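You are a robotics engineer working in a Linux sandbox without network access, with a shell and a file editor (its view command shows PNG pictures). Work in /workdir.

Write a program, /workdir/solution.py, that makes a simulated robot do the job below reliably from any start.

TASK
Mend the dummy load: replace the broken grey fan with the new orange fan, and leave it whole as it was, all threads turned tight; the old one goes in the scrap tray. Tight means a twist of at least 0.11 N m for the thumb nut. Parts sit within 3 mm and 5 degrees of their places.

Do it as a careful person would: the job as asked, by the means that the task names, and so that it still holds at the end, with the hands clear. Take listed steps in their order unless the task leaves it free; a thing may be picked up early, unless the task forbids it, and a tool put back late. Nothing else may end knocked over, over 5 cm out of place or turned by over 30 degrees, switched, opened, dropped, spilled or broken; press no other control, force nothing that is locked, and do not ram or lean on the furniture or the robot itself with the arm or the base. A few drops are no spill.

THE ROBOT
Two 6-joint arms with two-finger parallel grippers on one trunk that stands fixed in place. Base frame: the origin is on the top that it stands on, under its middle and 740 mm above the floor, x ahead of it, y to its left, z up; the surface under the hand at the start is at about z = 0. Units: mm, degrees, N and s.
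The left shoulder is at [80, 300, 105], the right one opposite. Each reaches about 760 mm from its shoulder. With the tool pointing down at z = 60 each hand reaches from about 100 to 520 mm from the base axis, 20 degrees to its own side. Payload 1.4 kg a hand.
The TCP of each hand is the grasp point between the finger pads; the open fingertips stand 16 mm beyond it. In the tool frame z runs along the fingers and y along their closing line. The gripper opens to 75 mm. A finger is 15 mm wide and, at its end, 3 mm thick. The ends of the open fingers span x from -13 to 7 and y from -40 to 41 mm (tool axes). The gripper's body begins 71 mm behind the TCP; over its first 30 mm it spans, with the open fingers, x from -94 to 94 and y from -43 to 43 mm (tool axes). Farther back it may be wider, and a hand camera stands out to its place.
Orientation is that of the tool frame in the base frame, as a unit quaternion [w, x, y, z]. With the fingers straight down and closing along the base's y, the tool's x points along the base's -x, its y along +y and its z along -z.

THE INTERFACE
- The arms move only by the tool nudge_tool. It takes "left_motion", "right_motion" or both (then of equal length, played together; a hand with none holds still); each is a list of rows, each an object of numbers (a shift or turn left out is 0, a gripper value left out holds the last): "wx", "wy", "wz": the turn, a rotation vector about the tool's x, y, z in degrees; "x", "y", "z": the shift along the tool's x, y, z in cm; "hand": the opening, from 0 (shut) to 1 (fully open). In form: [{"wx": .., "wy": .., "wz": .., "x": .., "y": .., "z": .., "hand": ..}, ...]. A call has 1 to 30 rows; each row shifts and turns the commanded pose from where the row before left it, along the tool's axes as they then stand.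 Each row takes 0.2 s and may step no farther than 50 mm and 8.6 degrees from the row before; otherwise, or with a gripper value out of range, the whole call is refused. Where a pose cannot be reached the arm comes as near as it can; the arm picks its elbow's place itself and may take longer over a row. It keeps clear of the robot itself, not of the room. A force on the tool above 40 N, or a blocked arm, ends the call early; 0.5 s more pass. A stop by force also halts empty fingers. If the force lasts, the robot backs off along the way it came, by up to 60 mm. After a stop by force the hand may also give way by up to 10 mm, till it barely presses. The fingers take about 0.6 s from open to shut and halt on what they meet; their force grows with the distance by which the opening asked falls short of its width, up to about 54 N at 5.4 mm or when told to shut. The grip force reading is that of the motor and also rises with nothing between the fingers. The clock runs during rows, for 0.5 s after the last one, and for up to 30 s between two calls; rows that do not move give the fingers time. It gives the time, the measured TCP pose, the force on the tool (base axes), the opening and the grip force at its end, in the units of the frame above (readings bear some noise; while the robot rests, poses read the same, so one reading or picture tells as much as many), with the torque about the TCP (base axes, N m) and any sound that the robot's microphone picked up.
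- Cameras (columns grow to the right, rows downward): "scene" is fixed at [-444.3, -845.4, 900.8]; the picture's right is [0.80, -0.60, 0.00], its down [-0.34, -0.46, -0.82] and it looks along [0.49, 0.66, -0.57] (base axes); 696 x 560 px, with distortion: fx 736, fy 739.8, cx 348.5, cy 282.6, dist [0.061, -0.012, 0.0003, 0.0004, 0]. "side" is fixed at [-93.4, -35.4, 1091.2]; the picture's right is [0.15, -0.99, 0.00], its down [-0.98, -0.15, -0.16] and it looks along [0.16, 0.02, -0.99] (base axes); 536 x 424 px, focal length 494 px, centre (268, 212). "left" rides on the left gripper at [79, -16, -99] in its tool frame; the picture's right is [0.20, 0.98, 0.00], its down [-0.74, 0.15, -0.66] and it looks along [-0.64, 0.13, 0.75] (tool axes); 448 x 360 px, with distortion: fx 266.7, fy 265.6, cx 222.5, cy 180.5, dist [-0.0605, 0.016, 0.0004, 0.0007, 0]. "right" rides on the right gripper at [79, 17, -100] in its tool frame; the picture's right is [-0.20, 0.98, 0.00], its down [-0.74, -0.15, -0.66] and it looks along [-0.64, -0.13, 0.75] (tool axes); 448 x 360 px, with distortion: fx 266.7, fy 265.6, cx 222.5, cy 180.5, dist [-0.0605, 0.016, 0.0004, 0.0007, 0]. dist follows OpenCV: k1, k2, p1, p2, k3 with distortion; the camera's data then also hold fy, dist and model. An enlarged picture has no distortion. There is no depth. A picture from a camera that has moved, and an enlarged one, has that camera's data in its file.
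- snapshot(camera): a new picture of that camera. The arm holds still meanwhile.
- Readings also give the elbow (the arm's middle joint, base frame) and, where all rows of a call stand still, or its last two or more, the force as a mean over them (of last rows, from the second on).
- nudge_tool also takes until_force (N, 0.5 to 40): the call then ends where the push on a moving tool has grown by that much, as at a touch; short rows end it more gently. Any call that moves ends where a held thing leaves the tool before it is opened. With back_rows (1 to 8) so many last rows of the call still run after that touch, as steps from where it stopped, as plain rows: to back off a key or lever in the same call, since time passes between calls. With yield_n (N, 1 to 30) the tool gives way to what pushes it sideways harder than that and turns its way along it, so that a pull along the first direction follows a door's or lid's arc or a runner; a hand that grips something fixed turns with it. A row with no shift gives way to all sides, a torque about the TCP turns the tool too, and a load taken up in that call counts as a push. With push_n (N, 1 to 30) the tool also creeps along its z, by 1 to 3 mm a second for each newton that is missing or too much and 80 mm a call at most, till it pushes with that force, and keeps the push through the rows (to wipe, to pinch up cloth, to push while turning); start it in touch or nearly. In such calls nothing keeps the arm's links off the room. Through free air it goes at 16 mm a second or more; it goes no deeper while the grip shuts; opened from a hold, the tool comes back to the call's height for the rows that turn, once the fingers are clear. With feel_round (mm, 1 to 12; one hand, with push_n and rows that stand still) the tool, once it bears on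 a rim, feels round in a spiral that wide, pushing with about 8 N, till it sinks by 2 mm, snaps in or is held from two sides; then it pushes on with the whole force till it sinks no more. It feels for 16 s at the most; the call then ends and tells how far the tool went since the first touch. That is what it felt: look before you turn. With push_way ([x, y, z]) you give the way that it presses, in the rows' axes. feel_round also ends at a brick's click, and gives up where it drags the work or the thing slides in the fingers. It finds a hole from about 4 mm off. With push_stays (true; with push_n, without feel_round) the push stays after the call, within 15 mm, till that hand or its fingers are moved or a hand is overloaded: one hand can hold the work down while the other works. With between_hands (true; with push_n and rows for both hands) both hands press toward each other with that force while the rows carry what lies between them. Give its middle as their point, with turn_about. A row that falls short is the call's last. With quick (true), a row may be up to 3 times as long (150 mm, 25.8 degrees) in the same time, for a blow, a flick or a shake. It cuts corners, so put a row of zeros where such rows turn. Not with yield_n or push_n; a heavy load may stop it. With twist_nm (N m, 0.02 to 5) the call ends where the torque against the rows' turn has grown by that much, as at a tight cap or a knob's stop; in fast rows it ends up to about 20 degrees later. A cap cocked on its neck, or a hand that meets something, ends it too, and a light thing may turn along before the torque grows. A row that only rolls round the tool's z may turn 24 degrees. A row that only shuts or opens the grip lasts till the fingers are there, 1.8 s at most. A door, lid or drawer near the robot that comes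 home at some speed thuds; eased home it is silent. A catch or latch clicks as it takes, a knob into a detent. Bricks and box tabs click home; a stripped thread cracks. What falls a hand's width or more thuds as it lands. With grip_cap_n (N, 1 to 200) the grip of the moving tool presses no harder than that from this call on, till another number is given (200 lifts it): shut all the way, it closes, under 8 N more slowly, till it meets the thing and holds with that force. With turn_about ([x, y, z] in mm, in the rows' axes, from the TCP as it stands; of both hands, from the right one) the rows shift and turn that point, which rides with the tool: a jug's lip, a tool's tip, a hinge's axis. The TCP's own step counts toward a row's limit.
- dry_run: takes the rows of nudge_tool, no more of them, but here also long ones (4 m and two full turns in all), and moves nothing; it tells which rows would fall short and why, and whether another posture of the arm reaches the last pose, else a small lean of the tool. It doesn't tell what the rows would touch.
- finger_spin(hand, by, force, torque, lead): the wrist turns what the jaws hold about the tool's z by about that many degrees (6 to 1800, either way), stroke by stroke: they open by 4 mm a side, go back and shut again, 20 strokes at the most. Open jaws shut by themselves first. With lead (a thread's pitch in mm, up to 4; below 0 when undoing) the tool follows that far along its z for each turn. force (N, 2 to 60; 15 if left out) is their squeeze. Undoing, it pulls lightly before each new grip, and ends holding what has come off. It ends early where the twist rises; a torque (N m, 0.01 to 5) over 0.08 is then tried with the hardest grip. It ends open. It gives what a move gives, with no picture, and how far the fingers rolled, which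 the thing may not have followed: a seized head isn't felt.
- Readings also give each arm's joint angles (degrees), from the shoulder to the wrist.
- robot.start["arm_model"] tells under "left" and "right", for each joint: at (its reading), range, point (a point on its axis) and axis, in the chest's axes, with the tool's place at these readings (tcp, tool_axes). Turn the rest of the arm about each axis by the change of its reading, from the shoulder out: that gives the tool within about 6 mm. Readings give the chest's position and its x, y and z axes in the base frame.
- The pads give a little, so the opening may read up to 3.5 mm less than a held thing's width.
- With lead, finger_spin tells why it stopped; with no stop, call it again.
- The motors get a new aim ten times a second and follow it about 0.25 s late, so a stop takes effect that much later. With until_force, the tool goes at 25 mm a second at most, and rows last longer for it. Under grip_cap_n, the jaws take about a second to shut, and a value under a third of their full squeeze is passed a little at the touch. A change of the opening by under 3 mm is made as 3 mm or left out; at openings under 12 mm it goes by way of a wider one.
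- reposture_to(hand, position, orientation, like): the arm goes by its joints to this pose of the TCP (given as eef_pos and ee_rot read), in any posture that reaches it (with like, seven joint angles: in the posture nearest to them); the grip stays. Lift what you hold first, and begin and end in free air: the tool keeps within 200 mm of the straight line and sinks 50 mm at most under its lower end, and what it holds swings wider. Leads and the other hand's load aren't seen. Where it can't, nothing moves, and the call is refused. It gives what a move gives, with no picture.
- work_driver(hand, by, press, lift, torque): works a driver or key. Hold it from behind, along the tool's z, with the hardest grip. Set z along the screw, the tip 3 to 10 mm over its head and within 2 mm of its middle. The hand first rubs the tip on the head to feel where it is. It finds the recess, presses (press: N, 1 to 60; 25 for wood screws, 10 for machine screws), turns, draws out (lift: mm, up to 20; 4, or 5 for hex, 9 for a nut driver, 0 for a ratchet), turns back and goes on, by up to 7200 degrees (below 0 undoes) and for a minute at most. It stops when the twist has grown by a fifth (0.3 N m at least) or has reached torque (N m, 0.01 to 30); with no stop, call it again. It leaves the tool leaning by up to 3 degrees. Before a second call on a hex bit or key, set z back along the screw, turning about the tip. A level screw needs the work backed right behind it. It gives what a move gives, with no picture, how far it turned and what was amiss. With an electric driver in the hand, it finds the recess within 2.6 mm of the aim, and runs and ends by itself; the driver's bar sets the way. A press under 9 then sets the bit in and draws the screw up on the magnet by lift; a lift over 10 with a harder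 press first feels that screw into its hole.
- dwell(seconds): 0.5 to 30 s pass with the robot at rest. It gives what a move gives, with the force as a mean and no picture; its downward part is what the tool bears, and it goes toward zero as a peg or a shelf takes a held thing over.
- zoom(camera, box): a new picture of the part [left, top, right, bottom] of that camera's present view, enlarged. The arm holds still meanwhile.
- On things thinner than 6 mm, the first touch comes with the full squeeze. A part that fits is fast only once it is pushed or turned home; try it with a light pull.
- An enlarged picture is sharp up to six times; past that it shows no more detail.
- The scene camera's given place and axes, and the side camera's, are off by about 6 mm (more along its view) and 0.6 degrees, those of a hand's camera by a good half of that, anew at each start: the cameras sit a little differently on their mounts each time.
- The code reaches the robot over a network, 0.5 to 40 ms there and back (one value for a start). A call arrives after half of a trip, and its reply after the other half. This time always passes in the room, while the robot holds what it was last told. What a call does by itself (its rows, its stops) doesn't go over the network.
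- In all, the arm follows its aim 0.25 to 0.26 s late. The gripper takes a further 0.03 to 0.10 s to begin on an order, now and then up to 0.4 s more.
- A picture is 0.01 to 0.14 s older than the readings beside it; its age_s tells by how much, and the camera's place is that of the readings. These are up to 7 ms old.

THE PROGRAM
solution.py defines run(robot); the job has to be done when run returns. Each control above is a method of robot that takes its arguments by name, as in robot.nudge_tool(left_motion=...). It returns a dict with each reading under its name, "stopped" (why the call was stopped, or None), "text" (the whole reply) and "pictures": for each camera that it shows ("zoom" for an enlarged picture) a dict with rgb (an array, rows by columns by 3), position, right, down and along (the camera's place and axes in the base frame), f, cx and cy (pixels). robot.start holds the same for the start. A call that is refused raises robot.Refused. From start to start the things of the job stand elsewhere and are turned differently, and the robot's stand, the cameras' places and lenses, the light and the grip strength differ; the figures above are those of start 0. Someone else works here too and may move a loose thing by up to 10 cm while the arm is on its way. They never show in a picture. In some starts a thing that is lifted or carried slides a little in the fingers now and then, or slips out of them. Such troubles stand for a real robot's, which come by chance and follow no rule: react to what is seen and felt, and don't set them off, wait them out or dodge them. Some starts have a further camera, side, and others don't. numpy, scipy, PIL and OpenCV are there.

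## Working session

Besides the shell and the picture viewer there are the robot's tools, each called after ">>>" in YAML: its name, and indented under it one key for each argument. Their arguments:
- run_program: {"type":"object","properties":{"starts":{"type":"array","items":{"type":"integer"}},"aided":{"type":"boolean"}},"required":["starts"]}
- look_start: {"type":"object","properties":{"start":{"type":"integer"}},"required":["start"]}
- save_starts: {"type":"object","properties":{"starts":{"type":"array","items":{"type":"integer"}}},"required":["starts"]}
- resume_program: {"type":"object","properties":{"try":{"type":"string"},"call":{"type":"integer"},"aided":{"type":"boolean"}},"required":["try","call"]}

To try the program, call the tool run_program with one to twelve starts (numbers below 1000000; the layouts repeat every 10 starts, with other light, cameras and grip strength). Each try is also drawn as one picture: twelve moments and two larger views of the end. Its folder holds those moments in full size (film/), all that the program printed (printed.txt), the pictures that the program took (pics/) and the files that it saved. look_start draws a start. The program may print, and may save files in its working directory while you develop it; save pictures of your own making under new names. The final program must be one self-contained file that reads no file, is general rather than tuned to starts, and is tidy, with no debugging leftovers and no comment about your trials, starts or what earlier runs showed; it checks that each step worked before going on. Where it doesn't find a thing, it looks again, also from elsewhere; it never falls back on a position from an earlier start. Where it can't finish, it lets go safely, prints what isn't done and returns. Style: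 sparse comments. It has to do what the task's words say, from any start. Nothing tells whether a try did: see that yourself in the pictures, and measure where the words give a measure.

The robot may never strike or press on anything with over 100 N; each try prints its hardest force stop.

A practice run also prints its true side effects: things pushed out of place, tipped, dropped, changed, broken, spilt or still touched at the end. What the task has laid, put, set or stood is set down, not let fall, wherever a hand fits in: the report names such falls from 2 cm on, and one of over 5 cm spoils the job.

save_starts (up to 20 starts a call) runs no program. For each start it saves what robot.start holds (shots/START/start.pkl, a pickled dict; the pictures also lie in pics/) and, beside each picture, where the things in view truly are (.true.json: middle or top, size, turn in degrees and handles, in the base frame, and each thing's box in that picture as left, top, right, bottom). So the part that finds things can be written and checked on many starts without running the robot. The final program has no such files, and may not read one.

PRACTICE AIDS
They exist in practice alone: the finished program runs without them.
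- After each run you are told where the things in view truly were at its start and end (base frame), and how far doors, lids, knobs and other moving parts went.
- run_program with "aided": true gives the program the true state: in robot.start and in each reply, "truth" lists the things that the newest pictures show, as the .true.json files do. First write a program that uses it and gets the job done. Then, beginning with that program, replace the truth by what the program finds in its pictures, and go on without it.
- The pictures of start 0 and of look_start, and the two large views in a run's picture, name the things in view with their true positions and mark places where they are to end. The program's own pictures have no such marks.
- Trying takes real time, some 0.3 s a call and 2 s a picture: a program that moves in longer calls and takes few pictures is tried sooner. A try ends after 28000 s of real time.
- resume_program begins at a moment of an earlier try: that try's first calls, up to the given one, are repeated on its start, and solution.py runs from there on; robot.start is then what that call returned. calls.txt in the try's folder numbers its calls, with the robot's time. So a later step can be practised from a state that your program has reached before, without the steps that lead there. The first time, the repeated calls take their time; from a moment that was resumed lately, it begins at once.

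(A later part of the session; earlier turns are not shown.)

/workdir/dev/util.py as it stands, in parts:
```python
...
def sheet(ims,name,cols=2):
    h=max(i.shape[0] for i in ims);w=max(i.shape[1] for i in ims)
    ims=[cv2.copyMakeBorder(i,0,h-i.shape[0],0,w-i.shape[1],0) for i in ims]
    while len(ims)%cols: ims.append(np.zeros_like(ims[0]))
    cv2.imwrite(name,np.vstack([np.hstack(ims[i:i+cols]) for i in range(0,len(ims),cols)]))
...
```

>>> resume_program:
  try: "012_start1"
  call: 147
  aided: true

```text
start 1: the program ran to its end; ended at 372 s after 73 calls; force stops 0; side effects: guard nut is still touched; picture: runs/013_start1/film.png
truly, at the start (base frame, mm): dummy load middle [171.0, 69.0, 41.0], turned -62.0 degrees; new orange fan middle [101.0, -149.0, 13.0], turned -140.0 degrees; white fan guard middle [171.0, 69.0, 81.0], turned -62.0 degrees; thumb nut middle [137.0, 79.0, 88.0], turned -62.0 degrees; thumb nut middle [205.0, 58.0, 88.0], turned -62.0 degrees; broken grey fan middle [168.0, 67.0, 61.0], turned -62.0 degrees; scrap tray top [236.0, 324.0, 4.0], turned -78.0 degrees; scrap tray middle [236.0, 324.0, 14.0], turned -78.0 degrees; fan leaflet middle [449.0, 195.0, 133.0], turned -94.0 degrees
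truly, at the end (base frame, mm): dummy load middle [171.0, 69.0, 41.0], turned -62.0 degrees; new orange fan middle [101.0, -149.0, 13.0], turned -140.0 degrees; white fan guard middle [171.0, 69.0, 80.0], turned -62.0 degrees; thumb nut middle [138.0, 79.0, 88.0], turned -62.0 degrees; thumb nut middle [205.0, 58.0, 88.0], turned -5.0 degrees; broken grey fan middle [168.0, 67.0, 61.0], turned -62.0 degrees; scrap tray top [236.0, 324.0, 4.0], turned -78.0 degrees; fan leaflet middle [449.0, 195.0, 133.0], turned -94.0 degrees; scrap tray middle [236.0, 324.0, 14.0], turned -78.0 degrees
#153 6 7.6 yaw 77.8 M 0.10 lag -0.8 [-1.82, 2.03, -0.01] [171.0, 69.0] -62.0 48.0
#156 6 7.2 yaw 68.8 M 0.05 lag -0.8 [-1.15, 2.03, 0.19] [171.0, 69.0] -62.0 48.0
#159 6 5.3 yaw 60.1 M 0.08 lag -1.1 [-1.66, 1.6, 0.01] [171.0, 69.0] -62.0 47.0
#164 10 10.2 yaw 51.0 M 0.13 lag -1.3 [-1.15, 1.67, -0.05] [171.0, 69.0] -62.0 40.0
#167 10 10.5 yaw 42.6 M 0.11 lag -1.3 [-1.43, 2.03, 0.02] [171.0, 69.0] -62.0 36.0
#170 10 11.4 yaw 33.6 M 0.10 lag -0.9 [-1.67, 2.42, 0.01] [171.0, 69.0] -62.0 36.0
#175 14 13.5 yaw 24.4 M 0.05 lag -1.0 [-1.92, 2.38, -0.1] [171.0, 69.0] -62.0 35.0
#178 14 12.5 yaw 15.8 M 0.14 lag -1.3 [-1.81, 2.49, -0.01] [171.0, 69.0] -62.0 34.0
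#181 14 13.7 yaw 7.2 M 0.12 lag -1.3 [-1.2, 2.43, 0.23] [171.0, 69.0] -62.0 31.0
#186 20 16.5 yaw -2.3 M 0.09 lag -1.1 [-1.25, 2.67, 0.08] [171.0, 69.0] -62.0 31.0
#189 20 15.7 yaw -11.3 M 0.07 lag -0.8 [1.57, -2.65, 1.88] [171.0, 69.0] -62.0 30.0
#192 20 16.7 yaw -19.7 M 0.16 lag -1.4 [1.42, -2.36, 2.08] [171.0, 69.0] -62.0 30.0
#197 30 26.8 yaw -28.8 M 0.21 lag -1.5 [0.92, -1.64, 0.42] [171.0, 69.0] -62.0 22.0
#200 30 28.0 yaw -36.9 M 0.17 lag -1.6 [1.27, -2.42, 0.89] [171.0, 69.0] -62.0 19.0
#203 30 27.5 yaw -45.3 M 0.12 lag -1.4 [0.75, -1.77, 1.75] [171.0, 69.0] -62.0 19.0
#208 200 54.8 yaw -54.4 M 0.17 lag -1.4 [1.08, -2.32, 1.69] [171.0, 69.0] -62.0 18.0
#211 200 54.7 yaw -62.2 M 0.25 lag -1.9 [0.6, -2.46, 1.64] [171.0, 69.0] -62.0 14.0
#214 200 54.8 yaw -69.9 M 0.32 lag -2.1 [0.88, -2.2, 1.15] [171.0, 69.0] -62.0 7.0
#217 200 54.9 yaw -77.2 M 0.36 lag -2.4 [1.02, -2.39, 1.17] [171.0, 69.0] -62.0 1.0
#220 200 54.8 yaw -84.2 M 0.40 lag -2.7 [1.53, -2.72, 1.11] [171.0, 69.0] -62.0 -5.0
```

```bash
cd /workdir; cat > dev/t.py <<'E'
s=pickle.load(open('/workdir/shots/1/start.pkl','rb'))
m=s['arm_model']['left']; print(np.array(m['point'])+s['chest position']); print(np.array(m['axis'])); print(m['tcp'],m['at'])
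print(json.load(open('/workdir/shots/1/pics/000_scene.true.json')) if 0 else glob.glob('/workdir/shots/1/pics/*'))
ims=[cv2.imread(glob.glob(f'/workdir/shots/{i}/pics/*scene.png')[0]) for i in (0,2,3,5,6,18)]
sheet(ims,'/workdir/v/a.jpg',3)
E
dev/mk dev/t.py
```

```text
[[ 59.8 299.9  64. ]
 [ 79.8 299.7 104.9]
 [ 79.8 299.7 104.9]
 [ 98.2 299.5 368.3]
 [350.4 296.7 369.3]
 [389.5 296.3 295. ]
 [349.8 296.3 260. ]]
[[ 0.    0.   -1.  ]
 [ 0.01  1.    0.  ]
 [ 0.    0.    0.  ]
 [ 0.01  1.    0.  ]
 [ 0.01  1.    0.  ]
 [ 1.   -0.01 -0.01]
 [ 0.01  0.01  1.  ]]
[305.3, 294.9, 24.3] [0.63, 3.99, 0.0, 99.55, 76.77, 89.4, 0.85]
['/workdir/shots/1/pics/000_scene.png', '/workdir/shots/1/pics/000_left.json', '/workdir/shots/1/pics/000_left.png', '/workdir/shots/1/pics/000_side.true.json', '/workdir/shots/1/pics/000_scene.json', '/workdir/shots/1/pics/000_scene.true.json', '/workdir/shots/1/pics/000_right.true.json', '/workdir/shots/1/pics/000_right.png', '/workdir/shots/1/pics/000_left.true.json', '/workdir/shots/1/pics/000_side.json', '/workdir/shots/1/pics/000_right.json', '/workdir/shots/1/pics/000_side.png']
```

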